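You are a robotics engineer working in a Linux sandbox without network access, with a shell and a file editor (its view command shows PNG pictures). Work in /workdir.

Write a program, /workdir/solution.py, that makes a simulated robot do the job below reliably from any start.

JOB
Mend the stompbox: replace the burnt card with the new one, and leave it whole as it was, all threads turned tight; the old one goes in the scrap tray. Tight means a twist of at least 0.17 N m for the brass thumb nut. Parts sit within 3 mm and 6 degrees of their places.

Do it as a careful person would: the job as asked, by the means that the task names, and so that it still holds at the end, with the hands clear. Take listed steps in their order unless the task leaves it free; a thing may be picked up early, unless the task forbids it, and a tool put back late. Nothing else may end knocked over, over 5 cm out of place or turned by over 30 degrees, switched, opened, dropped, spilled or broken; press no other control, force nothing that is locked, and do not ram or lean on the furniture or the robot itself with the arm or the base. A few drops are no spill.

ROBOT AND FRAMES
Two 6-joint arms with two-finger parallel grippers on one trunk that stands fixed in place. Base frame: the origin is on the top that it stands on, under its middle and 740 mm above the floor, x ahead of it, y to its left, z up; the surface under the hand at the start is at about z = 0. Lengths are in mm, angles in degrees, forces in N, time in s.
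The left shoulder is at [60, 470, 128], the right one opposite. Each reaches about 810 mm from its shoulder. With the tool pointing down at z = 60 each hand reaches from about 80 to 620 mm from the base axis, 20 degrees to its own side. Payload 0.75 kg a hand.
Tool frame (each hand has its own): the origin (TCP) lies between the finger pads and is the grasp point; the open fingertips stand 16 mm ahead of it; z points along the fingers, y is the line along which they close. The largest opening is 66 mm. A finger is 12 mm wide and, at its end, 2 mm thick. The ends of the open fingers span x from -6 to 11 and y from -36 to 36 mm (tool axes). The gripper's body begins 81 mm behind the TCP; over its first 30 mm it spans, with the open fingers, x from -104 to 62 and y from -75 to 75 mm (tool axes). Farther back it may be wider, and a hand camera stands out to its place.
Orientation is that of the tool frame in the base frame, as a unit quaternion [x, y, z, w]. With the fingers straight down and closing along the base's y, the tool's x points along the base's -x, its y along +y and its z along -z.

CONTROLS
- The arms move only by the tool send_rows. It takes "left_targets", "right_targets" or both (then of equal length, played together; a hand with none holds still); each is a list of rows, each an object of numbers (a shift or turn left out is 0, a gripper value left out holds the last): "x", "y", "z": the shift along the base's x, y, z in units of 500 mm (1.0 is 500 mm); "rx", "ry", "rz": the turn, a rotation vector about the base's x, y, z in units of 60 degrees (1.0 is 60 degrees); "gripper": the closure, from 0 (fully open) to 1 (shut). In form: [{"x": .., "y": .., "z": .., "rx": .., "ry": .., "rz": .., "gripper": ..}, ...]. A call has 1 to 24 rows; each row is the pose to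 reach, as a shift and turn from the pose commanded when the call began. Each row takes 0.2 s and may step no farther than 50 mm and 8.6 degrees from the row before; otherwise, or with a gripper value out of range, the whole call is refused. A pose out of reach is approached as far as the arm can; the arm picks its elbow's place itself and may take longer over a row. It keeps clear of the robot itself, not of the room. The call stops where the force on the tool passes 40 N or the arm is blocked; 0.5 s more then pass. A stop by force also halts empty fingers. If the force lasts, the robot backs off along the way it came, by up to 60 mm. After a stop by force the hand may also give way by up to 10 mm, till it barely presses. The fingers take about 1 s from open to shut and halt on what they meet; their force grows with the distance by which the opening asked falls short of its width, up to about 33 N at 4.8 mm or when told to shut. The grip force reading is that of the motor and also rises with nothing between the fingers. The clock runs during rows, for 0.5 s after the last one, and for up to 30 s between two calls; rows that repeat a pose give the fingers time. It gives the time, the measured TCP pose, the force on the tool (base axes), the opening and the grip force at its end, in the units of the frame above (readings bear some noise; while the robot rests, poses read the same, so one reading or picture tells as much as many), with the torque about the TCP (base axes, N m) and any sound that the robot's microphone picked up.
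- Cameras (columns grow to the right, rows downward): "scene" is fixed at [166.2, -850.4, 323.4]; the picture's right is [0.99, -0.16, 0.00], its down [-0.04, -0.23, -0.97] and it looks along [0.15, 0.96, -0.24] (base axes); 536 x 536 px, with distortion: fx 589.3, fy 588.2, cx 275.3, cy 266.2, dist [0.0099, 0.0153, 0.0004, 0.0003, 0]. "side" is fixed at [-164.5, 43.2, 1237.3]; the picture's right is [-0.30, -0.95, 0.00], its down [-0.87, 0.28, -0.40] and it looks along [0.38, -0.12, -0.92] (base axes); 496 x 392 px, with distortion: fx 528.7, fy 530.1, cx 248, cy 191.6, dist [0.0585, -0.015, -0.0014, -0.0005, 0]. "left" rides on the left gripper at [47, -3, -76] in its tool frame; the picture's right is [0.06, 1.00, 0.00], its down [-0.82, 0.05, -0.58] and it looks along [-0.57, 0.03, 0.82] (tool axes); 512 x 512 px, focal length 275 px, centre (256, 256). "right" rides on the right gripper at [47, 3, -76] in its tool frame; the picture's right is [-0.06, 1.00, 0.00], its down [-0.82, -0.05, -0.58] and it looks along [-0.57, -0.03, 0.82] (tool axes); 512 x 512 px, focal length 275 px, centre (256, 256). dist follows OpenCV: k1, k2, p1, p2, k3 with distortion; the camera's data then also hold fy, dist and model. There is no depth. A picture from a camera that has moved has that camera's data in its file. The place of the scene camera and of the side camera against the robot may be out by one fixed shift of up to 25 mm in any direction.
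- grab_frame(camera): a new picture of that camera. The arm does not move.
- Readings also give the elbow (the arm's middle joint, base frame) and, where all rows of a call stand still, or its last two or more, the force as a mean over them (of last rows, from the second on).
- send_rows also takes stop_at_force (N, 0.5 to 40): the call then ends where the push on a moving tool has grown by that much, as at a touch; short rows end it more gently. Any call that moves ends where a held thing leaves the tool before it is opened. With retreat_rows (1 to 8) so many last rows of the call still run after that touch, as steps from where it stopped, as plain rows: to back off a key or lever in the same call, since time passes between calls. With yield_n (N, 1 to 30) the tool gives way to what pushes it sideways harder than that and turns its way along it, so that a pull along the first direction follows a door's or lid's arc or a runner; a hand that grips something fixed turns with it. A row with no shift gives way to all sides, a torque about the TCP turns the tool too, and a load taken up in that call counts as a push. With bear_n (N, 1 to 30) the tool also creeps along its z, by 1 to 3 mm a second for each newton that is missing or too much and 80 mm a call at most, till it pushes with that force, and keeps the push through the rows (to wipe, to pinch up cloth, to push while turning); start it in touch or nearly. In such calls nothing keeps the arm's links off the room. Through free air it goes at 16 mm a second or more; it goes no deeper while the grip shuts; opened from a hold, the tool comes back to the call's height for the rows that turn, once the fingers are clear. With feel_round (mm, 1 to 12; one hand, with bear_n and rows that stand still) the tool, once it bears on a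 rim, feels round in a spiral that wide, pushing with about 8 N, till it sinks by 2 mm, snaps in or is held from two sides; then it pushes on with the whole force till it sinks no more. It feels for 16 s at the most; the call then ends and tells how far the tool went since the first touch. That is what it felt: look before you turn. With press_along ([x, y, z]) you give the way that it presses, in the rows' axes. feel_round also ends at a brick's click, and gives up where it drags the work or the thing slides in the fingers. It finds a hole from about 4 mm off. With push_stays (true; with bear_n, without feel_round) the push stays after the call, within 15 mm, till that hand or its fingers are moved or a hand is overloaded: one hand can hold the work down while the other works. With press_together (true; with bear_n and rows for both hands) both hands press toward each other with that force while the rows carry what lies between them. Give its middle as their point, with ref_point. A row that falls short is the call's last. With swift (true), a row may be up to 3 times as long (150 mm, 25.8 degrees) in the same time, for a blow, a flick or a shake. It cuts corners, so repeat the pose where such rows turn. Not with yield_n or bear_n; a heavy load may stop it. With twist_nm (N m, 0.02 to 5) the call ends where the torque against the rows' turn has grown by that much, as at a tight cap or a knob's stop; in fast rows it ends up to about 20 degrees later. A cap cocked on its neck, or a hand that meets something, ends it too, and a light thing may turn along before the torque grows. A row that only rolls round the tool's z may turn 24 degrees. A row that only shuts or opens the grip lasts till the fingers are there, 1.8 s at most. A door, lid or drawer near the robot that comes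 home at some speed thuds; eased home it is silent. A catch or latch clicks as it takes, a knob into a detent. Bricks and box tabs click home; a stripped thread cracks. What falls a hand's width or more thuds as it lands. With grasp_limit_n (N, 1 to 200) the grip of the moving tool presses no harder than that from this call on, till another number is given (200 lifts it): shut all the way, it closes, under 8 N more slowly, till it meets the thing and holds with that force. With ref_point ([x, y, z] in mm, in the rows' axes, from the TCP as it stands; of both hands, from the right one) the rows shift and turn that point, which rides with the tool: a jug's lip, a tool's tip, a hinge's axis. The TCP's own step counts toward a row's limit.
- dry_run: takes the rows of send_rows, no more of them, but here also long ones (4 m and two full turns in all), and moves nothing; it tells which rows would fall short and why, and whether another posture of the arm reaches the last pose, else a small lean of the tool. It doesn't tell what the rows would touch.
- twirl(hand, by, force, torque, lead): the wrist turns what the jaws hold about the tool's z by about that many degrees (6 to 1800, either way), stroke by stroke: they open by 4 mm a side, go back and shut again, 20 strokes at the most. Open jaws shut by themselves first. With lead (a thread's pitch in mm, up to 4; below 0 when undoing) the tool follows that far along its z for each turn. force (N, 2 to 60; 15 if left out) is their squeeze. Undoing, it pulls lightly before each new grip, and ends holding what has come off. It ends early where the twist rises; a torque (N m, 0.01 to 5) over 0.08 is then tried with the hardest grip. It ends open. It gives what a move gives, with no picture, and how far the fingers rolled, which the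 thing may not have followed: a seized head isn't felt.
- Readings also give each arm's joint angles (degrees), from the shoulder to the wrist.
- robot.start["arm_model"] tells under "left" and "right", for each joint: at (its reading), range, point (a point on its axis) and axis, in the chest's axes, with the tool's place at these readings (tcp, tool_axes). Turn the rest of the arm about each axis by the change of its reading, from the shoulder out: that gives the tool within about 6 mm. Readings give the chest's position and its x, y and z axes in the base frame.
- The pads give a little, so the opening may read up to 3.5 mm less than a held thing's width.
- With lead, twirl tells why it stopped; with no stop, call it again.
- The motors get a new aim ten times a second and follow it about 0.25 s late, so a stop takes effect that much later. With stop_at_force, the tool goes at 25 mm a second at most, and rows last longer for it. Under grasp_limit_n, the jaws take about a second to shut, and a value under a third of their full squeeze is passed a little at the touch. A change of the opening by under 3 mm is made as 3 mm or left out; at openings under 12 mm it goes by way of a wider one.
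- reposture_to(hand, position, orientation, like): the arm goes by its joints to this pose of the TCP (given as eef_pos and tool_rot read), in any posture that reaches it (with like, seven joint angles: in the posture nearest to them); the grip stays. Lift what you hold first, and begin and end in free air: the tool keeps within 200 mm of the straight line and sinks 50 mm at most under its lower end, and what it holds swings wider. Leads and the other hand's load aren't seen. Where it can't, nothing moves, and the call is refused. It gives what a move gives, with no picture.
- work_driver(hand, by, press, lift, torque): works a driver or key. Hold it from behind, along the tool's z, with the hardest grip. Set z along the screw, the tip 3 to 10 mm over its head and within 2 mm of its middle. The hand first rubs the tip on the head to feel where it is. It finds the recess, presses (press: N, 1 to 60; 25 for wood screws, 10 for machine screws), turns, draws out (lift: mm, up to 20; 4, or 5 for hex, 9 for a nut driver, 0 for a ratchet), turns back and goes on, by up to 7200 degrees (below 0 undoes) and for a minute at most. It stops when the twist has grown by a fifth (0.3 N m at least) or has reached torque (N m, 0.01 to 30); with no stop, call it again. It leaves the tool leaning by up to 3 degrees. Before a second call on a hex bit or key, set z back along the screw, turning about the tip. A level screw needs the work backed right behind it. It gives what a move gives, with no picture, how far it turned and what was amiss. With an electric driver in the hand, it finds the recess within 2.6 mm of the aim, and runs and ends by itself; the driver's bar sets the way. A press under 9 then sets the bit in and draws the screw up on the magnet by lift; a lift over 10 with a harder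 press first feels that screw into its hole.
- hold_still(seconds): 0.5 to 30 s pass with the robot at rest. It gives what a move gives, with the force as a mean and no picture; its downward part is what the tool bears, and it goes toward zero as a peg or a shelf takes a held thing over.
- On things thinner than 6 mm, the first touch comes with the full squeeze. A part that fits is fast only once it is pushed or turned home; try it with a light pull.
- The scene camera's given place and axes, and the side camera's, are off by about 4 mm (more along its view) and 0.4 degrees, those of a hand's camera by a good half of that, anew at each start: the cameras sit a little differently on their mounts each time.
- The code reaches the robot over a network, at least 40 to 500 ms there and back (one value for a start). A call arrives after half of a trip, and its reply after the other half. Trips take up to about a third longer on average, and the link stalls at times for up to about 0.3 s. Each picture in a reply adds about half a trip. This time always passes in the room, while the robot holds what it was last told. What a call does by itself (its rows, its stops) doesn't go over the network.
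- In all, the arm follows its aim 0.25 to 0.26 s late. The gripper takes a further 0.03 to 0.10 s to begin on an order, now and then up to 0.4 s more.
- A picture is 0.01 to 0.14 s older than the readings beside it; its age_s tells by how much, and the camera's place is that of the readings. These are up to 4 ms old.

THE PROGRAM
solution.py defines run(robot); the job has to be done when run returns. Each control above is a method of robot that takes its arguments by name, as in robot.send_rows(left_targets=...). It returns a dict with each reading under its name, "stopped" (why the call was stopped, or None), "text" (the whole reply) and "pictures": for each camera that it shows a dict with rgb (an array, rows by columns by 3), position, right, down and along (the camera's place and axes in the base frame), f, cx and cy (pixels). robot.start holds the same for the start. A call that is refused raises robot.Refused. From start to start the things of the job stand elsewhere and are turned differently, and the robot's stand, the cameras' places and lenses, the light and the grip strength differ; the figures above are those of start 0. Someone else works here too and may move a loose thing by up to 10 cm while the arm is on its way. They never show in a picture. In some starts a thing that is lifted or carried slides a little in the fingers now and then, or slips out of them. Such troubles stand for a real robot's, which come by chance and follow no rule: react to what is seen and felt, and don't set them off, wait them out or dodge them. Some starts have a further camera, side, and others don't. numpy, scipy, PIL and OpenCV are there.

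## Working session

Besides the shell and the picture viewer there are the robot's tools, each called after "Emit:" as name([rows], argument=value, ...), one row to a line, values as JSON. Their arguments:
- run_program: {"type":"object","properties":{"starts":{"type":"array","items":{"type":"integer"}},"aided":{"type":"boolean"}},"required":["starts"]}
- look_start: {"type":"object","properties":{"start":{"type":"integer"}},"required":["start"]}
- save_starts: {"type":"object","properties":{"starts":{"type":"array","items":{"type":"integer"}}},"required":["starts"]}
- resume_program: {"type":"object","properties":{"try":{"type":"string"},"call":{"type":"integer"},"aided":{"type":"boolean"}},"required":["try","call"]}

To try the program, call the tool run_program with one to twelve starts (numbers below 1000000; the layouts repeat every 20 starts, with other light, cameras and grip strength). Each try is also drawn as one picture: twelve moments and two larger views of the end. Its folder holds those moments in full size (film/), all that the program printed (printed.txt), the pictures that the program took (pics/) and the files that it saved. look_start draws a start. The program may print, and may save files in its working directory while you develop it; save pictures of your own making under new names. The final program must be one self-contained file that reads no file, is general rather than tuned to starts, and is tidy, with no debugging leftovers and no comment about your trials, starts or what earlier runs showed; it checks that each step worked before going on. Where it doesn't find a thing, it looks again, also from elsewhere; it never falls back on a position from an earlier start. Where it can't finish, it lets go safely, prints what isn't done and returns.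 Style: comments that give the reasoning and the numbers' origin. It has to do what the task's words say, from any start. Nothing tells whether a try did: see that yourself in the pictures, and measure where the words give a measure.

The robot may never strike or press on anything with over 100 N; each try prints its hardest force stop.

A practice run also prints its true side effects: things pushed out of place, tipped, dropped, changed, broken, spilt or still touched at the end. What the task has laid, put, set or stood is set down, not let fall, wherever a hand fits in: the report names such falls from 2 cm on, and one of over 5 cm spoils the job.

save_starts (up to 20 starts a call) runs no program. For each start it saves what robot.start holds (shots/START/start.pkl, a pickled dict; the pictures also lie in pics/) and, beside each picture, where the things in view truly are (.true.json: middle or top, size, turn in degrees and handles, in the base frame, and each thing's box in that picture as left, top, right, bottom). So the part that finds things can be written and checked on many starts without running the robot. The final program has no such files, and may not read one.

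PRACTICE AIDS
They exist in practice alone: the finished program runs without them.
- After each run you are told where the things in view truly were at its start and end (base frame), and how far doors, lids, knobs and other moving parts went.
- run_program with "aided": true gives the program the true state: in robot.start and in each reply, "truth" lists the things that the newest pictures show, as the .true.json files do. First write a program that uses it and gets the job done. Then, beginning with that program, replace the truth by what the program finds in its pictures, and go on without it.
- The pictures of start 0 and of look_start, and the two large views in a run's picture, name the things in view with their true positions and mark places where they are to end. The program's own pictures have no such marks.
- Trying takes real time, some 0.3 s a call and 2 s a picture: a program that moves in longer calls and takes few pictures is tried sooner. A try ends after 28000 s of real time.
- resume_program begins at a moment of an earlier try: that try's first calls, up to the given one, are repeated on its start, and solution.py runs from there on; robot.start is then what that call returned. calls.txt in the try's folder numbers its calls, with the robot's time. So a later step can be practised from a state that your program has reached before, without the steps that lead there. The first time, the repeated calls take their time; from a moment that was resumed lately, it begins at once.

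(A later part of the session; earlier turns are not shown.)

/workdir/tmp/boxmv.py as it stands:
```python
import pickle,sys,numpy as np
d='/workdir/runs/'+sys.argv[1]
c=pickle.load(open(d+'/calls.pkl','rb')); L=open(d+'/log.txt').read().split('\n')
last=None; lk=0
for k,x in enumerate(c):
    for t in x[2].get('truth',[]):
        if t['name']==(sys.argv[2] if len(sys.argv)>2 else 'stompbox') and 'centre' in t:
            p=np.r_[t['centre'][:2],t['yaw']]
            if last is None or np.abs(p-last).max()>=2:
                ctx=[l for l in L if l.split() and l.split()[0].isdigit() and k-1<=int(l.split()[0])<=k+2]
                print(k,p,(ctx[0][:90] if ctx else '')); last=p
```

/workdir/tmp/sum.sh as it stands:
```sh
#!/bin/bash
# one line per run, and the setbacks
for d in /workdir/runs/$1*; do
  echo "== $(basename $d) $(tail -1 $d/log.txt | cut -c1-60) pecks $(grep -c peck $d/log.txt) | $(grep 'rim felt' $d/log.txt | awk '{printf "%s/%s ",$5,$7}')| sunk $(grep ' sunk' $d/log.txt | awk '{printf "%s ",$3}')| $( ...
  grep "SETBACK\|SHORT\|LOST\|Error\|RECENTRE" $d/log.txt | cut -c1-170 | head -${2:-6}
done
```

```bash
cd /workdir && cat src/e_job.py
```

```text
# ---------------------------------------------------------------- finding, fetching and setting down

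# The pads' middle in the tool's frame.
PADS = pose((4, 0, 9))


class Bench:
    """The two hands and the things on the bench, with all that doesn't depend on the order of the job."""

    def __init__(self, robot):
        self.robot = robot
        self.hands = [Hand(robot, side) for side in ('left', 'right')]
        self.box = Vented('stompbox', BODY, dict(orange=70, brass=12, black=12, cream=8, burnt=12, table=45))
        self.cover = Vented('cover', COVER, dict(orange=70, black=12, table=45), period=180, grips=COVER_GRIPS)
        self.nuts = [Nut('thumb nut', NUT, dict(brass=30, table=30), period=0, whole=NUT_WHOLE, grips=NUT_GRIPS)
                     for _ in NUT_SEATS]
        self.burnt = Thing('burnt card', BURNT_CARD, dict(burnt=50, singed=10, blue=8, table=40), least=0.55,
                           grips=CARD_GRIPS)
        self.card = Thing('new card', NEW_CARD + BOARD, dict(green=35, wood=40, white=6, yellow=6, table=20),
                          whole=NEW_CARD, grips=CARD_GRIPS)
        self.board = Thing('spares board', BOARD, dict(wood=60, table=40))
        self.tray = Tray('scrap tray', TRAY, {}, period=180)
        self.seats = {self.burnt: SEAT, self.card: SEAT, self.cover: SEAT, **dict(zip(self.nuts, NUT_SEATS))}
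        self.fitted = [self.burnt, self.cover, *self.nuts]
        self.back = 425.0
        self.rebuild()

    def rebuild(self):
        """Give the box the shape that it has now."""
        cards = [part for part in self.fitted if part in (self.burnt, self.card)]
        shown = [part for part in self.fitted if part not in cards or self.cover not in self.fitted]
        inside = GAP if self.cover in shown else [] if cards else SOCKET
        shapes = [placed(NUT_TOP if part in self.nuts else part.shape, self.seats[part]) for part in shown]
        # Put back, the cover sits up to 1.3 mm off its place, so it alone is fitted; the body's edges would disagree.
        body = placed(BODY, np.eye(4), scope=0) if self.card in cards and self.cover in shown else BODY
        self.box.reshape(sum(shapes, body + inside))

    def obstacles(self, but):
        things = [self.box, self.board, self.tray, *self.seats]
        return [thing for thing in things
                if thing is not but and thing not in self.fitted and thing.pose is not None and not thing.astray]

    def relief(self, but, margin):
        return Relief(self.obstacles(but), self.box.pose[2, 3], self.back, margin)

    def nearest(self, T):
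        return min(self.hands, key=lambda hand: norm(T[:2, 3] - hand.shoulder[:2]))

    def keeper(self, part):
        """The hand that will need the part next."""
        return self.nearest(self.tray.pose if part is self.burnt else self.box.pose @ self.seats[part])

    def rest(self, hand):
        T = pose((200, 330 * hand.outward, 200)) @ DOWN
        if norm(between(hand.tool(), T)[:3]) > 20:
            hand.travel(T, opening=66)

    def use(self, hand):
        """Take the other hand out of the way."""
        for other in self.hands:
            if other is not hand:
                self.rest(other)
        return hand

    # ------------------------------------------------------------ finding

    def survey(self, thing, hands, height=0.0):
        """Search the bench from four places with each hand; each picture spans some 200 by 560 mm."""
        for hand in hands:
            self.use(hand)
            for x, y in ((260, 130), (170, 150), (350, 130), (260, 260)):
                T = pose((x, y * hand.outward, 250)) @ DOWN
                if norm(between(hand.tool(), T)) > 15:
                    hand.travel(T)
                thing.pose = pose((x + 20, 120 * hand.outward, height))
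                view = hand.look()
                hand.calibrate(view)
                if hand.sight(thing, 230, view):
                    return
        thing.pose = None
        raise Setback(f'the {thing.name} is nowhere in sight')

    def find_things(self):
        left, right = self.hands
        self.survey(self.box, [left, right])
        # The leaflet stands at the back of the bench, clear of the box, whose corners reach 98 mm from its middle.
        self.back = max(self.back, self.box.pose[0, 3] + 124)
        self.survey(self.card, [left, right], 9)
        self.board.pose = self.card.pose
        self.survey(self.tray, [right, left])

    def look_round(self, hand, thing):
        """Find a thing that isn't where it was from higher up, and tell whether it is in sight."""
        x, y = thing.pose[:2, 3]
        for ahead in (0, -90, 90):
            hand.travel(pose((np.clip(x + ahead, 190, 400), y, 230)) @ DOWN)
            if hand.sight(thing, 150):
                return True
        return False

    def approach(self, hand, thing, goal, opening=None):
        """Bring the held part (or the tool) over the goal, a pose in the thing's frame, and sight the thing.

        From 130 mm up all of it shows. If it has been moved, the step has to be planned anew.
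        """
        planned, loose = thing.pose, thing in self.seats
        for _ in range(3):
            above = thing.pose @ goal @ inv(hand.grip)
            hand.travel(raised(above, 130 - above[2, 3]), opening)
            if not (hand.sight(thing, 45) or not loose and self.look_round(hand, thing)):
                break
            if norm(between(planned, thing.pose)[[0, 1, 5]]) > 45:
                thing.astray = loose
                raise Setback(f'the {thing.name} has been moved')
            if norm(hand.offset(thing, goal)[[0, 1, 5]]) < 30 and hand.tool()[2, 3] < 150:
                return
        thing.astray = loose
        raise Setback(f"the {thing.name} can't be made out where it was")

    def reach_for(self, hand, thing, goal, opening):
        """Come down on the goal in stages, looking at each; the last one leaves 5 mm and more round the fingers."""
        self.approach(hand, thing, goal, opening)
        hand.align(thing, raised(goal, 42), 3.0)
        hand.align(thing, raised(goal, 18), 1.5)
        hand.go(thing.pose @ goal, within=1.0, step=8)

    # ------------------------------------------------------------ planning

    def plan_grip(self, tools, poses):
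        """The hand, and the one of these tool poses on a part, that best reach the part at all its poses."""
        def cost(option):
            hand, (rank, tool) = option
            wanted = [hand.reading(raised(T @ tool, up)) for T in poses for up in (0, 70)]
            spare, roll = min(map(hand.spare, wanted)), max(abs(hand.roll_at(T)) for T in wanted)
            return rank + 2 * max(0, 22 - spare) - 0.01 * spare + 0.02 * roll + 3 * max(0, roll - 150)

        best = min(((hand, option) for hand in self.hands for option in tools), key=cost)
        say('grip', best[0].side, best[1][0], 'cost %.0f' % cost(best))  #D
        return self.use(best[0]), best[1][1]

    def across(self, part):
        """Tool poses for the part's usual grip. Tipping the tool about its closing line gains up to 100 mm of reach."""
        return [(abs(pitch), pose(part.grips[0][0], turn=(0, pitch, 0)) @ pose(yaw=yaw) @ DOWN @ inv(PADS))
                for pitch in range(-30, 31, 3) for yaw in (0, 180)]

    def on_nut(self, height):
        """Tool poses along a nut's axis, best with the camera over the box's body, which shows the most edges."""
        return [(abs(yaw - 90) / 10, pose((0, 0, height), yaw) @ DOWN) for yaw in (90, 60, 120)]

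    def free_place(self, hand, part, near):
        """A place on the bench for the part, tilted as near is and close to it, with 45 mm of room all round."""
        x, y = np.meshgrid(np.arange(60, 520, 10), np.arange(-400, 400, 10))
        places = np.c_[x.ravel(), y.ravel(), 0 * x.ravel()]
        # The gripper's body needs 195 mm from the trunk, and an arm works from 195 to 555 mm from its shoulder.
        reach, later = (norm(places[:, :2] - other.shoulder[:2], axis=1) for other in (hand, self.keeper(part)))
        usable = np.min([norm(places, axis=1) - 150, reach - 150, 600 - reach], axis=0)
        cost = norm(places - near[:3, 3], axis=1) + (2 if part.period else 6) * np.maximum(later - 555, 0)
        # Close to the leaflet a part is hard to tell from its drawings, should it have to be searched for.
        cost += 1.5 * np.maximum(places[:, 0] - self.back + 85, 0)
        relief, choices = self.relief(part, 9), []
        for turn in range(-180, 180, 30):
            T = pose(yaw=turn) @ pose(-near[:3, 3]) @ near
            points = places[:, None] + apply(T, part.bounds)
            # The leads lie beyond y = 405.
            room = np.min([thing.gaps(points) for thing in self.obstacles(part)]
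                          + [self.back + 10 - points[..., 0], 430 - np.abs(points[..., 1])], axis=(0, 2))
            worth = 20 * np.minimum(np.minimum(room, usable), 45) - cost - 0.5 * abs(turn)
            T = raised(T, -points[0, :, 2].min())
            if hand.part:
                body = apply(raised(T, relief.floor) @ inv(hand.grip), hand_points(66)[::3])
                worth += 20 * np.minimum(relief.room(places[:, None] + body) + 5, 0)
            choices += [(worth[k], pose(places[k]) @ T) for k in np.argsort(-worth)[:40:4]]
        for worth, place in sorted(choices, key=lambda choice: -choice[0]):
            if not hand.part or hand.can(hand.reading(hand.reachable(place @ inv(hand.grip), 9))):
                say('free place', part.name, place[:2, 3], '%.0f' % yaw_of(place), 'worth %.0f' % worth, 'in box', apply(inv(self.box.pose), place[:3, 3])[:2])  #D
                return place
        raise Setback(f'there is no room for the {part.name}')

    # ------------------------------------------------------------ carrying

    def carry(self, hand, goal):
        """Take the held part to the goal, 22 to 34 mm over whatever lies beneath, so that it can't fall far."""
        tools = [hand.tool(hand.forward(joints)[0])
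                 for joints in hand.path(hand.reading(hand.reachable(goal @ inv(hand.grip))), 10)]
        # Two hands may disagree on a thing's place by 20 mm.
        relief = self.relief(hand.part, 20)
        points = np.vstack([apply(hand.grip, hand.part.bounds), hand_points(hand.width)])
        heights = np.array([T[2, 3] + 22 - relief.headroom(apply(T, points)) for T in tools])
        heights = maximum_filter1d(heights[-1] + 12 * np.ceil((heights - heights[-1] - 3) / 12), 3, mode='nearest')
        last = len(tools) - 1
        corners = [(0, heights[0])]
        for k in np.flatnonzero(np.diff(heights)):
            corners += [(k + (heights[k] > heights[k + 1]), height) for height in heights[k:k + 2]]
        say('carry', [(k, int(h)) for k, h in corners], last)  #D
        for k, height in corners + [(last, heights[last])]:
            T = raised(tools[k], height - tools[k][2, 3])
            if norm(between(hand.tool(), T)) > 8:
                hand.go(T, step=20)
        hand.go(goal @ inv(hand.grip), step=10)

    def set_down(self, hand, place):
        """Stand the held part at the place. The readings' height is out by up to 10 mm, so feel for the top."""
        part = hand.part
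        self.carry(hand, raised(place, 25))
        hand.look()
        hand.go(raised(place, 13) @ inv(hand.grip), within=2.0, step=8)
        if not hand.lower(28):
            raise Setback(f'the {part.name} met nothing to stand on')
        hand.relax()
        hand.release(min(hand.width + 16, 66))
        part.pose, part.astray = levelled(part.pose), True
        part.reshape(NUT if part in self.nuts else part.whole)
        hand.go(hand.tool() @ pose((0, 0, -35)), step=10)
        if not hand.sight(part):
            raise Setback(f"the {part.name} doesn't stand where it was set down")
        part.astray = False

    def park(self, hand):
        """Set the held part down close by, as upright as the gripper's room over the bench allows."""
        now, tool = hand.tool() @ hand.grip, hand.tool() @ inv(DOWN)
        turn = righting(turned(tool, righting(now)))
        for tilt in (50, 45, 40, 30, 20, 0):
            near = turned(turned(now, righting(now)), turn * max(0, 1 - tilt / (norm(turn) + 1e-9)))
            body = apply(near @ inv(hand.grip), hand_points(hand.width))
            if body[:, 2].min() > apply(near, hand.part.bounds)[:, 2].min() - 1:
                break
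        say('park tilt', norm(turn), tilt, 'left', norm(righting(near)))  #D
        self.set_down(hand, self.free_place(hand, hand.part, near))

    def take(self, hand, part, width):
        hand.hold(part, width)
        if part.shape is not part.whole and part is self.card:
            self.board.pose = part.pose
        part.astray = False
        part.reshape(NUT_TOP if part in self.nuts else part.whole)
        hand.go(raised(hand.tool(), 20), step=5)

    def pick(self, hand, part, tool):
        width = part.grips[0][2]
        part.astray = True
        self.reach_for(hand, part, tool, min(width + 16, 66))
        self.take(hand, part, width)

    # ------------------------------------------------------------ a part that has fallen or been moved

    def scan(self, hand, part, T):
        """Look from this pose, and measure anew the other things that show well."""
        hand.travel(T, 66)
        view = hand.look()
        free = view.clear()
        for thing in self.obstacles(part):
            seen = apply(hand.in_view(thing), thing.bounds)
            x, y = np.clip(view.pixels(seen), 0, view.size - 1).astype(int).T
            if free[y, x].mean() > 0.7 and norm(seen.mean(axis=0)) < 330:
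                hand.sight(thing, 30, view)
        view.pose = hand.tool() @ hand.mount
        return view

    def close_views(self, hand, part, middle):
        """Pictures from three sides, 25 degrees from the vertical; the trunk may be in the way of one."""
        views = []
        for yaw in (70, -70, 0):
            with suppress(Setback):
                T = pose(middle + (0, 0, 50 + max(40, part.size)), yaw) @ pose((-25, 0, 0)) @ DOWN
                views.append(self.scan(hand, part, T))
        return views

    def find_stray(self, part, stray):
        """Search round where the part was lost, and look closely at what is like it. Gives the hand that found it."""
        x, y = part.pose[:2, 3]
        for ahead, aside in ((0, 0), (-70, 60), (70, -60), (-70, -60), (70, 60), (0, 170), (0, -170), (0, 0)):
            spot = np.array([min(x + ahead, self.back), np.clip(y + aside, -350, 350), 0])
            hand = self.use(self.nearest(pose(spot)))
            above = np.r_[min(spot[0], self.back - 30), spot[1], 0]
            view = self.scan(hand, part, raised(pose(above * max(1, 190 / norm(above))), 200) @ DOWN)
            T, vote = stray.locate([view], self.relief(part, 3), spot, 130)
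            say('  #%d coarse' % (len(LOG) - 1), part.name, '%.2f' % vote, apply(T, stray.middle), 'tilt %.0f' % norm(righting(T))); strayed(part, view, T)  #D
            # A card gets a vote of 0.1 to 0.4, but so may a shadow: only its edges prove it. A nut gets 0.35 and more.
            hand = self.nearest(T)
            if vote < 0.05 or norm(T[:2, 3] - hand.shoulder[:2]) < 150:
                continue
            views = self.close_views(self.use(hand), part, apply(T, stray.middle))
            if views:
                T, vote = stray.locate(views, self.relief(part, 3), apply(T, stray.middle), 30, 20000)
                exact = part.resolve(views, T, self.obstacles(part))
                say('  #%d close' % (len(LOG) - 1), part.name, '%.2f' % vote, apply(T, stray.middle), 'tilt %.0f' % norm(righting(T)), exact is not None and part.dbg); strayed(part, views[-1], T)  #D
                if vote > 0.25 if part in self.nuts else exact is not None:
                    T = T if exact is None else exact
                    # The cover looks the same from both ends; it is taken to have turned the shorter way.
                    part.pose = T @ pose(yaw=180 * (part is self.cover and T[:3, 0] @ part.pose[:3, 0] < 0))
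                    return hand
        raise Setback(f'the {part.name} is nowhere in sight')

    def any_grip(self, hand, part):
        """The grip on a part that lies anyhow which keeps clearest and rights it best.

        Gives the tool's pose on the part, the width there, and the turn of up to 25 degrees that the
        squeeze is to give the part, in case that no grip square to it can be reached.
        """
        relief, options = self.relief(part, 3), []
        for rank, (point, closing, width) in enumerate(part.grips):
            frame = pose(point)
            frame[:3, :3] = np.roll(np.linalg.svd([closing])[2], 1, axis=0).T
            frame[:3, 0] = np.cross(frame[:3, 1], frame[:3, 2])
            points = np.vstack([hand_points(width + 5), hand_points(min(width + 14, 66))])
            up = part.pose[2, :3]
            slope, axis = np.degrees(np.arcsin(np.clip(up @ closing, -0.42, 0.42))), np.cross(up, closing)
            for pitch, yaw, short, eased in product(range(0, 360, 10), (0, 180), (0, 4), {0, slope * (abs(slope) > 8)}):
                tool = frame @ pose(turn=(0, pitch, 0)) @ pose((0, 0, -short), yaw) @ inv(PADS)
                squeeze = pose(point, turn=eased * axis / (norm(axis) + 1e-9)) @ pose(np.negative(point))
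                T = part.pose @ squeeze @ tool
                tilt, against = (np.degrees(np.arccos(np.clip(-M[2, 2], -1, 1))) for M in (T, tool))
                if tilt > 51 or any(np.any(np.all(apply(tool, points) @ solid.normals.T < solid.offsets + 1.3, axis=1))
                                    for solid in part.whole):
                    continue
                clear = min(relief.room(apply(T, points - (0, 0, back))) for back in (0, 15, 30, 45))
                cost = 2 * max(0, against - 45) + 0.4 * (tilt + against) + 8 * max(0, 4 - clear) + 2 * abs(eased)
                cost += 3 * rank * bool(part.period) + 0.03 * abs(hand.roll_at(T)) + 8 * short
                options += [(cost, T, tool, width, squeeze)] * bool(clear > -6)
        for cost, T, tool, width, squeeze in sorted(options, key=lambda option: option[0]):
            if all(hand.can(hand.reading(T @ pose((0, 0, -back)))) for back in (0, 45)):
                say('any grip cost %.0f' % cost, width, 'tilt %.0f against %.0f squeeze %.0f' % (norm(righting(T @ DOWN)), norm(righting(tool @ DOWN)), norm(between(np.eye(4), squeeze)[3:])))  #D
                return tool, width, squeeze
        raise Setback(f"the fingers can't get at the {part.name}")

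    def in_tray(self, part):
        return self.tray.gaps(apply(part.pose, part.bounds)).max() < 0

    def rescue(self, part):
        """Find the part, and see that it stands upright on the bench, in the clear and within reach."""
        part.reshape(NUT if part in self.nuts else part.whole)
        stray = Stray(part.whole)
        hand = self.find_stray(part, stray)
        room = min(thing.gaps(apply(part.pose, part.bounds)).min() for thing in self.obstacles(part))
        reach = norm(part.pose[:2, 3] - self.keeper(part).shoulder[:2])
        say('  stray at', part.pose[:3, 3], 'tilt %.0f room %.0f reach %.0f' % (norm(righting(part.pose)), room, reach)); rep(hand, '  truth', (part.name, 'brass ' + part.name))  #D
        if part in self.nuts and self.cover in self.fitted and part.pose[2, 2] > 0.9 and (
                norm(between(self.box.pose @ self.seats[part], part.pose)[:3]) < 14):
            # It is on its stud, maybe by some turns of the thread, so it has to be unscrewed.
            self.fitted.append(part)
            self.rebuild()
            part.astray = False
            return
        if part is self.burnt and self.in_tray(part) or (
                norm(righting(part.pose)) < 6 and room > 25 and 195 < reach < 570 and hand.sight(part)):
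            part.astray = False
            return
        tool, width, squeeze = self.any_grip(hand, part)
        # Tilting the tool shifts it by up to 6 mm against its readings, so the part is measured again from close by.
        top = max(64, apply(part.pose, part.bounds)[:, 2].max() + 20)
        hand.travel(part.pose @ squeeze @ tool @ pose((0, 0, -45)), min(width + 14, 66), top)
        view = hand.look()
        view.pose = hand.tool() @ hand.mount
        T, vote = stray.follow(view, self.relief(part, 3), part.pose)
        say('  #%d follow' % (len(LOG) - 1), '%.2f' % vote, between(part.pose, T)[:3]); strayed(part, view, T)  #D
        exact = part.sharpen([view], [T, part.pose], self.obstacles(part)) if part.period else None
        say('   exact', exact is not None and between(part.pose, exact)); strayed(part, view, T if exact is None else exact)  #D
        if exact is None and vote < 0.08:
            raise Setback(f"the {part.name} isn't where it was seen")
        # The hand's own shadow can pass for a dark part, so colours alone may shift it only a little.
        T = T if norm(between(part.pose, T)[:3]) < 12 else part.pose
        part.pose = (T if exact is None else exact) @ squeeze
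        for back in (33, 22, 11):
            hand.go(part.pose @ tool @ pose((0, 0, -back)), within=1.5, step=6)
        # If the fingertips meet what the part lies on, they are deep enough.
        with suppress(Setback):
            hand.go(part.pose @ tool, within=1.5, step=6)
        self.take(hand, part, width)
        hand.look()
        self.park(hand)
```

```bash
cd /workdir && cat src/c_arm.py src/d_hand.py
```

```text
# ---------------------------------------------------------------- moving an arm

# How stiff each joint is (N m/rad), from how far it gives under a known push.
STIFFNESS = np.array([43, 265, 227, 10, 117, 10])
# The mm and degrees that a row counts in.
UNITS = dict(x=500, y=500, z=500, rx=60, ry=60, rz=60)


class Arm:
    """One arm, in the poses that its motors read.

    Each joint rests anywhere within a dead band round its command. A move therefore leads each joint by half
    its band and ends with the command in the band's middle, where the joint stops creeping. The middle is
    learnt from where the joints come to rest.
    """

    def __init__(self, robot, side):
        self.robot, self.side = robot, side
        model = robot.start['arm_model'][side]
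        self.used = [j for j in range(7) if norm(model['axis'][j]) > 0.5]
        self.axes = np.array([np.array(model['axis'][j]) / norm(model['axis'][j]) for j in self.used])
        self.points = np.array(model['point'])[self.used] + robot.start['chest position']
        self.zero, self.range = np.array(model['at'])[self.used], np.array(model['range'])[self.used]
        self.home, self.heard = self.pose_in(robot.start), ''
        self.note(robot.start)
        self.sense = np.sign(self.axes[5] @ self.home[:3, 2])
        self.shoulder, self.wrist = self.points[1], apply(inv(self.home), self.points[4])
        self.span = norm(self.points[2] - self.points[1]) + norm(self.points[4] - self.points[2])
        self.learnt, self.doubt = np.zeros(6), np.full(6, 0.15 ** 2)
        self.settle()

    def settle(self):
        """Rows count from the last command, which neither the start nor a stop tells. Set it to stay in place."""
        self.aim = self.forward(self.joints + self.band(self.joints)[0])[0]
        with suppress(self.robot.Refused):
            self.note(self.robot.reposture_to(
                hand=self.side, position=self.aim[:3, 3].tolist(), like=self.reply[self.side + '_joint angles'],
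                orientation=Rotation.from_matrix(self.aim[:3, :3]).as_quat().tolist()))
            rep(self, 'settled')  #D

    def pose_in(self, reply):
        turn = Rotation.from_quat(reply[self.side + '_tool_rot']).as_rotvec(degrees=True)
        return pose(reply[self.side + '_eef_pos'], turn=turn)

    def note(self, reply):
        self.reply, self.read, self.width = reply, self.pose_in(reply), reply[self.side + '_grip_width']
        self.joints = self.solve(self.read, np.array(reply[self.side + '_joint angles'])[self.used])
        self.heard += str(reply.get('heard', ''))

    def forward(self, joints):
        """The tool's pose at these joint angles, and its change for a degree of each joint."""
        T, axes, points = np.eye(4), [], []
        turns = Rotation.from_rotvec(self.axes * (joints - self.zero)[:, None], degrees=True).as_matrix()
        for axis, point, turn in zip(self.axes, self.points, turns):
            axes.append(T[:3, :3] @ axis)
            points.append(apply(T, point))
            link = np.eye(4)
            link[:3, :3], link[:3, 3] = turn, point - turn @ point
            T = T @ link
        T = T @ self.home
        return T, np.c_[np.radians(np.cross(axes, T[:3, 3] - points)), axes].T

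    def solve(self, T, joints):
        joints = joints.copy()
        for _ in range(40):
            now, J = self.forward(joints)
            step = np.linalg.solve(J.T @ J + 1e-3 * np.eye(6), J.T @ between(now, T))
            joints += step / max(1, np.abs(step).max() / 15)
            if np.abs(step).max() < 0.003:
                break
        return joints

    def spare(self, T):
        """How much farther the arm could stretch its wrist at this pose."""
        return self.span - norm(apply(T, self.wrist) - self.shoulder)

    def can(self, T):
        """Whether the arm gets to this pose with room at its stops, and without straightening its wrist."""
        if self.spare(T) < 8:
            return False
        path, (low, high) = self.path(T, 40)[1:], self.range.T
        return path[:, 4].min() > 30 and np.all((low + 5 < path) & (path < high - 5))

    def roll_at(self, T):
        """About where the last joint stands at this pose, with the tool pointing down."""
        def against_arm(T):
            out = T[:2, 3] - self.shoulder[:2]
            return np.degrees(np.arctan2(out[1], out[0]) - np.arctan2(T[1, 1], T[0, 1]))
        return wrap(self.zero[5] + self.sense * (against_arm(T) - against_arm(self.home)))

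    def band(self, joints):
        """Middle and half width of each joint's dead band; the shoulder's grow with the lever of the arm's weight."""
        lever = abs(np.degrees(self.forward(joints)[1][2, 1]))
        return (self.learnt + [0, -0.0028 * (lever - 50), -0.5, 0, 0, 0],
                np.array([0.17, 0.0016 * lever, 0.42, 0.13, 0.15, 0.22]))

    def give(self, joints, force):
        """How far each joint gives under an upward force on the tool."""
        return np.degrees(np.degrees(self.forward(joints)[1][2]) / 1000 * force / STIFFNESS)

    def bend(self, force):
        """How far the tool gives under an upward force: 0.5 mm a newton with the arm bent, 1.7 stretched."""
        return (self.forward(self.joints)[1] @ self.give(self.joints, force))[2]

    def send(self, aims, grips=(), **options):
        """Play these commanded poses, one a row, with openings by row number. Tells whether all of them ran."""
        for first in range(0, len(aims), 24):
            rows = [{axis: float(change / unit) for (axis, unit), change in zip(UNITS.items(), between(self.aim, T))}
                    for T in aims[first:first + 24]]
            for k, opening in dict(grips).items():
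                if first <= k < first + 24:
                    rows[k - first]['gripper'] = float(np.clip(1 - opening / 66.0, 0, 1))
            reply = self.robot.send_rows(**{self.side + '_targets': rows}, **options)
            self.note(reply)
            self.aim = aims[first:first + 24][-1]
            if reply['stopped'] or any('out of reach' in key for key in reply):
                say('SHORT', reply['stopped'], {k: v for k, v in reply.items() if 'reach' in k})  #D
                self.settle()
                return False
        return True

    def spaced(self, aims):
        """These poses, with more between wherever a row would pass the 50 mm or 8.6 degrees allowed."""
        out = [self.aim]
        for T in aims:
            last, change = out[-1], between(out[-1], T)
            count = int(max(norm(change[:3]) / 48, norm(change[3:]) / 8)) + 1
            out += [moved_by(last, change * k / count) for k in range(1, count + 1)]
        return out[1:]

    def path(self, goal, step):
        """Joint angles from here straight to the goal, step mm apart at most; the wrist rolls as its stops allow."""
        start, end = self.joints, self.solve(goal, self.joints)
        roll = np.r_[np.zeros(5), wrap(end[5]) - start[5]]
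        change = between(self.read, self.forward(np.r_[end[:5], start[5]])[0])
        count = int(np.ceil(max(norm(change[:3]) / step, (norm(change[3:]) + abs(roll[5])) / 7.0, 1)))
        path = [start]
        for k in range(1, count + 1):
            unrolled = self.solve(moved_by(self.read, change * k / count), np.r_[path[-1][:5], start[5]])
            path.append(unrolled + roll * k / count)

    def move(self, goal, step=30.0, opening=None, learn=True):
        path = self.path(goal, step)
        lead, aims = np.zeros(6), []
        for before, joints in zip(path, path[1:]):
            middle, half = self.band(joints)
            lead = np.clip(lead + (joints - before) / 0.12, -1, 1)
            aims.append(self.forward(joints + middle + lead * half)[0])
        aims += [aims[-1]] * 2 + [self.forward(joints + middle)[0]]
        done = self.send(self.spaced(aims), {} if opening is None else {0: opening})
        JL.append((ROBOT[0].k - 1, self.side, path[0], joints, self.joints, lead, self.learnt.copy(), half, between(goal, self.read), learn))  #D
        self.doubt += 0.02 ** 2 + (0.002 * norm(joints - path[0])) ** 2
        if done and learn:
            gain = (np.abs(lead) == 1) * self.doubt / (self.doubt + 0.2 ** 2)
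            self.learnt += gain * np.clip(joints - self.joints, -0.5, 0.5)
            self.doubt *= 1 - gain
        return done

    def bear(self, goals, force):
        """Go through these poses with the joints wound up for a downward push of so many newtons.

        Just aiming lower would also push sideways, as the joints differ in stiffness.
        """
        aims, joints = [], self.joints
        for goal in goals:
            joints = self.solve(goal, joints)
            aims.append(self.forward(joints + self.band(joints)[0] - self.give(joints, force))[0])
        change = between(self.aim, aims[0])
        return self.send(self.spaced([moved_by(self.aim, change * k / 3) for k in (1, 2)] + aims + aims[-1:]))

    def set_opening(self, opening):
        self.send([self.aim], {0: opening})

    def roll(self, by, opening=None, **options):
        """Turn about the tool's own axis, 22 degrees a row, after setting the opening."""
        count = int(np.ceil(abs(by) / 22)) or 1
        aims = [self.aim @ pose(yaw=by * k / count) for k in (*range(count + 1), count)]
        return self.send(aims, {} if opening is None else {0: opening}, **options)

    def wind(self, to, opening, height):
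        """Open the fingers and roll the last joint to this angle, keeping the tool at that height.

        Rolling shakes the other joints loose, and a stretched arm then sinks by up to 6 mm.
        """
        self.roll(to - self.sense * self.joints[5], opening)
        say('   wind', '%.1f' % (self.read[2, 3] - height))  #D
        if abs(height - self.read[2, 3]) > 1.5:
            self.send([raised(self.aim, 0.8 * np.clip(height - self.read[2, 3], -2, 8))] * 2)

    def lean_on(self, force):
        """Wind the joints up for so many newtons more of downward push."""
        self.send([self.forward(self.solve(self.aim, self.joints) - self.give(self.joints, force))[0]] * 2)

    def twist(self):
        """The torque with which the wrist turns clockwise, its own friction included."""
        return -np.dot(self.reply[self.side + '_torque'], self.read[:3, 2])


# ---------------------------------------------------------------- a hand that sees

class Hand(Arm):
    """An arm with its camera. Poses here are the read ones, righted by the lean that level things show."""

    def __init__(self, robot, side):
        super().__init__(robot, side)
        self.outward = np.sign(self.shoulder[1])
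        view = View(robot.start['pictures'][side])
        self.given = self.mount = inv(self.home) @ view.read
        self.mount_worth = 1.0
        self.calibrate(view)
        self.lean, self.view = np.zeros(3), view
        self.part, self.grip, self.grip_width = None, np.eye(4), 0.0

    def calibrate(self, view):
        """Find where the camera truly sits against the fingers, if this picture shows them better than any before.

        The dark openings in the fingers have edges too, so the fit with the plainest step in brightness wins.
        """
        shape, view.front = fingers(self.width), []
        for shift in product((-3, 0, 3), (-3, 0, 3), (-5, 0, 5)):
            start = inv(pose(shift) @ self.given)
            fit = view.fit(shape, start, (3, 3, 3, 0.3, 0.3, 0.3), (10, 6, 4, 2), self.given[:3, 3])
            if fit.count > 50:
                points, normal, _ = view.outline(shape, fit.T, (), 2)
                at = view.pixels(apply(fit.T, points))[None]
                step = (view.sample(at + 1.5 * normal) - view.sample(at - 1.5 * normal)).mean(axis=2)
                worth = fit.share + np.clip((step - 15) / 40, 0, 1).mean()
                if worth > self.mount_worth:
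                    self.mount, self.mount_worth = inv(fit.T), worth
        view.front = [(shape, inv(self.mount))]
        say(self.side, 'mount', self.mount[:3, 3] - self.given[:3, 3], '%.2f' % self.mount_worth)  #D

    def swing(self, T):
        """The turn of the arm's plane; the lean comes from the joints, so it turns with that."""
        out = T[:2, 3] - self.shoulder[:2]
        return pose(yaw=np.degrees(np.arctan2(out[1], out[0])))[:3, :3]

    def tool(self, read=None):
        read = self.read if read is None else read
        return turned(read, self.swing(read) @ self.lean)

    def reading(self, T):
        return turned(T, -self.swing(T) @ self.lean)

    def reachable(self, T, margin=8.0):
        """The pose, tipped outward about the held part (or the TCP) as far as it takes to reach it."""
        about, axis = (T @ self.grip)[:3, 3], -self.swing(T)[:, 1]
        for _ in range(80):
            if self.spare(self.reading(T)) >= margin:
                break
            T = pose(about, turn=0.5 * axis) @ pose(-about) @ T
        return T

    # ------------------------------------------------------------ moving

    def go(self, T, within=None, step=30.0, opening=None):
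        """Move there, again if need be till the readings are within so many mm."""
        T = self.reachable(T)
        for attempt in range(4):
            done = self.move(self.reading(T), step, None if attempt else opening, learn=not attempt)
            self.check_grip()
            miss = between(self.tool(), T)
            if not done or within is None or max(norm(miss[:2]), abs(miss[2]) / 2, norm(miss[3:]) / 1.5) < within:
                break
        # Friction leaves the tool up to 7 mm off after one move and 3 mm after several, and more on a stretched arm.
        if not done or -miss[2] > (8 if within is None else 3.5) + self.bend(2.0):
            self.relax()
            raise Setback(f'the {self.side} hand met something on its way')

    def relax(self):
        self.move(self.read, learn=False)

    def travel(self, T, opening=None, top=64):
        """Go there by way of a height that clears everything; as a rule the nuts, at 64 mm, stand highest."""
        def lifted(T):
            lowest = T[2, 3] - 16 if self.part is None else apply(T @ self.grip, self.part.bounds)[:, 2].min()
            return raised(T, max(0, top + 18 - lowest))

        if between(self.tool(), lifted(self.tool()))[2] > 5:
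            self.go(lifted(self.tool()), step=15)
        self.go(lifted(T), opening=opening)
        if between(self.tool(), T)[2] < -8:
            self.go(T, step=20)

    # ------------------------------------------------------------ looking

    def look(self, behind=None):
        """A new picture. A held part is fitted anew, as it may have slid; behind is the thing that it hides."""
        picture = self.robot.grab_frame(camera=self.side)['pictures'][self.side]
        self.view = view = View(picture)
        self.read = view.read @ inv(self.given)
        self.joints = self.solve(self.read, self.joints)
        view.front = [(fingers(self.width), inv(self.mount))]
        keep(self, picture)  #D
        if self.part is not None:
            others = [] if behind is None else [(behind.shape, self.in_view(behind))]
            # All that shows of a nut is an arc of its top, which doesn't tell how deep it sits.
            T, depth = inv(self.mount) @ self.grip, 1.0 if self.part.period else 0.05
            fit = self.part.fit(view, T, (4, 3, 2), (1.5, 1.5, 1.5 * depth, 2, 2, 2), others)
            if fit.share < 0.75:
                slack = (5, 5, 5 * depth, 6, 10, 6)
                tries = [self.part.fit(view, T @ pose((x, 0, z * depth)), (12, 8, 5, 3, 2), slack, others)
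                         for x in (-4, 0, 4) for z in (-4, 0)]
                fit = max([fit, *tries], key=lambda other: other.share + 0.1 * (other is fit))
            drawn(self.part, fit, T, self.mount)  #D
            if fit.share > 0.45:
                self.grip = self.mount @ fit.T
            view.front.append((self.part.shape, inv(self.mount) @ self.grip))
        return view

    def in_view(self, thing):
        return inv(self.tool() @ self.mount) @ thing.pose

    def sight(self, thing, radius=30, view=None):
        """Look for the thing, standing level within radius of where it was, and tell whether it is there."""
        view = view or self.look(thing)
        fit = thing.find(view, self.in_view(thing), radius)
        T = fit and self.tool() @ self.mount @ fit.T
        if fit is None or norm(righting(T)) > 10 or abs(T[2, 3] - thing.pose[2, 3]) > 25:
            say('  #%d NOT FOUND' % (len(LOG) - 1), thing.name, radius, fit and (T[:3, 3], righting(T)))  #D
            return False
        self.adopt(thing, fit)
        return True

    def track(self, thing):
        """Look at the thing again, trusting the last sighting the more the less the hand has moved since.

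        From close by, or past a held part, too few edges show to tell its distance and tilt afresh.
        """
        hand, tool, lean, spread = thing.sighting
        if hand is not self:
            return self.sight(thing)
        self.lean = lean.copy()
        view, way = self.look(thing), between(tool, self.tool())
        drift = np.array([1, 1, 0.3, 0.15, 0.15, 0.4]) * (1 + (norm(way[:3]) + 2 * norm(way[3:])) / 60)
        fit = thing.fit(view, self.in_view(thing), (8, 5, 3, 2), np.hypot(spread, drift))
        if fit.share < 0.45 or fit.count < 30:
            say('  #%d LOST TRACK' % (len(LOG) - 1), thing.name, '%.2f' % fit.share, fit.count); LOG[-1]['fits'].append((thing.name, fit.T, fit.share, getattr(fit, 'dbg', None), None))  #D
            return self.sight(thing, view=view)
        self.adopt(thing, fit)
        return True

    def adopt(self, thing, fit):
        """Take the fit as the thing's pose. The thing stands level, so any tilt that it shows is the hand's lean."""
        drawn(thing, fit, self.in_view(thing), inv(fit.T), self)  #D
        if thing.period:
            trust = 1 / (1 + np.sum(fit.spread[3:5] ** 2))
            self.lean += trust * self.swing(self.read).T @ righting(self.tool() @ self.mount @ fit.T)
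        thing.pose = levelled(self.tool() @ self.mount @ fit.T, thing.pivot)
        thing.sighting = self, self.tool(), self.lean.copy(), fit.spread

    def offset(self, thing, goal):
        """How far the held part (or the tool) is from the goal, a pose in the thing's frame."""
        return between(goal, inv(thing.pose) @ self.tool() @ self.grip)

    def align(self, thing, goal, within):
        """Move and look in turn till the held part (or the tool) is within so many mm of the goal."""
        for _ in range(5):
            self.go(thing.pose @ goal @ inv(self.grip), within=0.7 * within, step=10)
            if not self.track(thing):
                raise Setback(f'the {thing.name} was lost from sight')
            miss = between(self.tool() @ self.grip, self.reachable(thing.pose @ goal @ inv(self.grip)) @ self.grip)
            say('   align', miss)  #D
            if max(norm(miss[:2]), abs(miss[2]) / 2, norm(miss[3:5]) / 2.5, abs(miss[5]) / 1.5) < within:
                return
        if norm(miss[:2]) > 3 * within:
            raise Setback(f"the hand can't be lined up with the {thing.name}")

    # ------------------------------------------------------------ holding and feeling

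    def spans(self, width):
        """Whether the shut fingers are on a thing that wide: the pads give, so the opening reads a little less."""
        return width - 4.5 < self.width < width + 2

    def hold(self, part, width):
        self.set_opening(0)
        say('hold', part.name, self.width)  #D
        if not self.spans(width):
            raise Setback(f"the {part.name} isn't between the fingers")
        self.part, self.grip, self.grip_width = part, inv(self.tool()) @ part.pose, self.width

    def check_grip(self):
        if self.part is not None and self.width < self.grip_width - 5:
            part, part.astray = self.part, True
            self.release(min(self.grip_width + 16, 66))
            raise Setback(f'the {part.name} slipped out of the fingers')

    def release(self, opening):
        if self.part is not None:
            self.part.pose = self.tool() @ self.grip
        self.part, self.grip = None, np.eye(4)
        self.set_opening(opening)

    def lower(self, depth):
        """Sink by up to depth, and tell whether something was met: then the arm falls behind by what 3 N bend it."""
        goal, behind = self.read.copy(), 1.5 + self.bend(3.0)
        step = np.clip(behind / 2, 1.5, 2.5)
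        for _ in range(int(np.ceil((depth + behind) / step))):
            goal = raised(goal, -step)
            done = self.move(goal, learn=False)
            self.check_grip()
            say('   lower', between(goal, self.read)[:3], 'behind %.1f' % behind)  #D
            if not done or self.read[2, 3] - goal[2, 3] > behind:
                return True
        return False

    def seek(self, thing, seat, rim, play):
        """Start the held part in its seat, whose rim is so many mm high. Tells how far it has sunk past the rim.

        The arm is too soft sideways to slide a part about, so it tries one spot after another. The pictures are good
        to 0.8 mm as a rule and 3 mm at worst. Each miss makes the spots within play mm of it unlikely, and the
        likeliest one left comes next.
        """
        def over(spot, height):
            return thing.pose @ seat @ pose((*spot, height)) @ inv(self.grip)

        # The first touch gives the rim's height as the readings have it. A nut sinks only 4 mm, too little to go by
        # alone, so it is aimed 5 mm off: across the arm's plane, as a push makes the tool creep along that plane.
        aside = thing.pose[:3, :3].T @ self.swing(self.read)[:, 1] * (0 if self.part.period else 5)
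        self.go(over(aside[:2], rim + 6), within=1.0, step=8)
        touched = self.lower(rim + 10)
        *off, felt = self.offset(thing, seat)[:3]
        say('   rim felt at %.1f of' % felt, rim, self.offset(thing, seat))  #D
        if touched and (felt < rim / 2 if self.part.period else felt < rim - 2 and norm(off) < 3):
            return rim - felt
        if not touched or abs(felt - rim) > 6:
            raise Setback(f"the {self.part.name} didn't meet its seat at the height that the pictures gave")
        if not self.part.period:
            # The picture fixed the nut's direction from the camera; the touch fixes how far off it is.
            ray = apply(self.grip, self.part.high * [0, 0, 1]) - self.mount[:3, 3]
            self.grip, felt = pose(ray / ray[2] * (felt - rim)) @ self.grip, rim

        spots = np.mgrid[-4:4.1:0.2, -4:4.1:0.2]
        chance, drift = (1 + norm(spots, axis=0) ** 2 / 3) ** -2, np.zeros(2)
        for _ in range(36):
            self.go(raised(self.tool(), felt + 2.5 - self.offset(thing, seat)[2]))
            spot = spots.reshape(2, -1)[:, cv2.GaussianBlur(chance, (0, 0), play / 0.2).argmax()]
            self.go(over(spot - drift, felt + 2.5), within=1.0, step=10)
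            self.move(self.reading(self.reachable(over(spot - drift, felt - 3 - self.bend(1.5)))), step=2, learn=False)
            self.check_grip()
            at = self.offset(thing, seat)
            say('   peck', spot, at)  #D
            if at[2] < felt - 2.2:
                self.lower(rim + 2)
                return felt - self.offset(thing, seat)[2]
            chance *= 1 - 0.9 * (np.abs(spots - at[:2, None, None]).max(axis=0) < play)
            drift, felt = drift + 0.4 * (at[:2] - spot), max(felt, at[2] - 1.5)
        raise Setback(f"the {self.part.name} won't go into its place")
```

```bash
cd /workdir && bash tmp/sum.sh 046_start1[01]7 && python tmp/boxmv.py 046_start107; python tmp/boxmv.py 046_start117; ls runs/046_start107
```

```text
== 046_start107 632 ===== end cpu 41 t=1263 pecks 3 | 6.9/7 -0.1/12 12.2/10 11.1/10 | sunk 6.4 12.1 4.0 4.1 | The stompbox is mended.
49 SHORT stopped in row 6 (left hand): the held thing left the tool; the commanded pose is now the measured one {}
51 SETBACK the thumb nut slipped out of the fingers
74 SHORT stopped in row 7 (left hand): the held thing left the tool; the commanded pose is now the measured one {}
75 RECENTRE [7.6 5.5]
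82   #16 LOST TRACK stompbox 0.19 90
82 SETBACK the stompbox was lost from sight
== 046_start117 668 ===== end cpu 41 t=1164 pecks 8 | 6.6/7 0.6/12 11.1/10 10.0/10 | sunk 5.3 11.4 3.6 4.1 | The stompbox is mended.
114 SHORT stopped in row 7 (right hand): the held thing left the tool; the commanded pose is now the measured one {}
116 SETBACK the thumb nut slipped out of the fingers
146 SHORT stopped in row 6 (right hand): the held thing left the tool; the commanded pose is now the measured one {}
147 RECENTRE [-15.2   4.6]
153   #25 LOST TRACK stompbox 0.14 56
158   #26 LOST TRACK stompbox 0.16 74
0 [179.  66. -59.] 1 settled  [331.9 325.9 246.6] f [-1.3, 0.0, -1.3] tq -0.04 w 66.0 0.0 q6 27.7 lag 0.09  
74 [174.  62. -52.] 74 SHORT stopped in row 7 (left hand): the held thing left the tool; the commanded pose is
77 [185.  31. -58.] 
83 [189.  25. -61.] 82   #16 LOST TRACK stompbox 0.19 90
178 [191.  24. -61.] 177    wind 0.7
269 [189.  24. -60.] 268 hold burnt card 16.8
273 [191.  25. -60.] 272    pry 16  [230.8  46.6  44.4] f [-7.4, -20.8, -5.1] tq 0.07 w 16.8 33.3 q6 -51.9 lag 
438 [191.  27. -59.] 437    stroke  [190.3  79.2  76.1] f [1.3, 0.3, -0.1] tq -0.09 w 23.3 33.2 q6 -149.5 lag -
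465 [193.  26. -59.] 465    stroke  [188.6  80.3  73.8] f [-0.3, 2.8, 0.4] tq -0.08 w 24.0 33.2 q6 -149.9 lag -
0 [184.   3. -38.] 1 settled  [318.2 154.1 218. ] f [1.4, -0.6, -0.7] tq 0.03 w 66.0 0.0 q6 50.5 lag 0.04  
146 [188.   1. -38.] 146 SHORT stopped in row 6 (right hand): the held thing left the tool; the commanded pose 
149 [194.   3. -33.] 
154 [203.   7. -27.] 153   #25 LOST TRACK stompbox 0.14 56
271 [202.   5. -27.] 270 hold burnt card 16.8
274 [203.   9. -27.] 273    pry 12  [231.4  34.   46.1] f [-6.8, -20.5, -6.3] tq 0.06 w 16.8 32.4 q6 98.0 lag 0
275 [201.   2. -27.] 274    pry 16  [233.1  38.3  48.5] f [-5.4, -12.7, -3.2] tq -0.01 w 16.8 33.1 q6 98.2 lag 
276 [197. -11. -27.] 275    pry 20  [231.9  31.6  46.1] f [2.5, 7.9, -0.9] tq 0.14 w 16.8 32.7 q6 98.6 lag -0.0
277 [194. -20. -26.] 276    pry 24  [228.5  21.   47.3] f [-4.5, -8.1, -0.3] tq 0.02 w 16.8 32.8 q6 98.6 lag -0
278 [198. -10. -26.] 277 HEARD pop
489 [197.  -8. -27.] 489    stroke  [168.   41.6  76.1] f [-2.6, -6.6, 0.8] tq -0.14 w 23.6 33.1 q6 149.7 lag 0
calls.pkl
calls.txt
film
film.png
jl.pkl
log.pkl
log.txt
pics
printed.txt
solution.py
```

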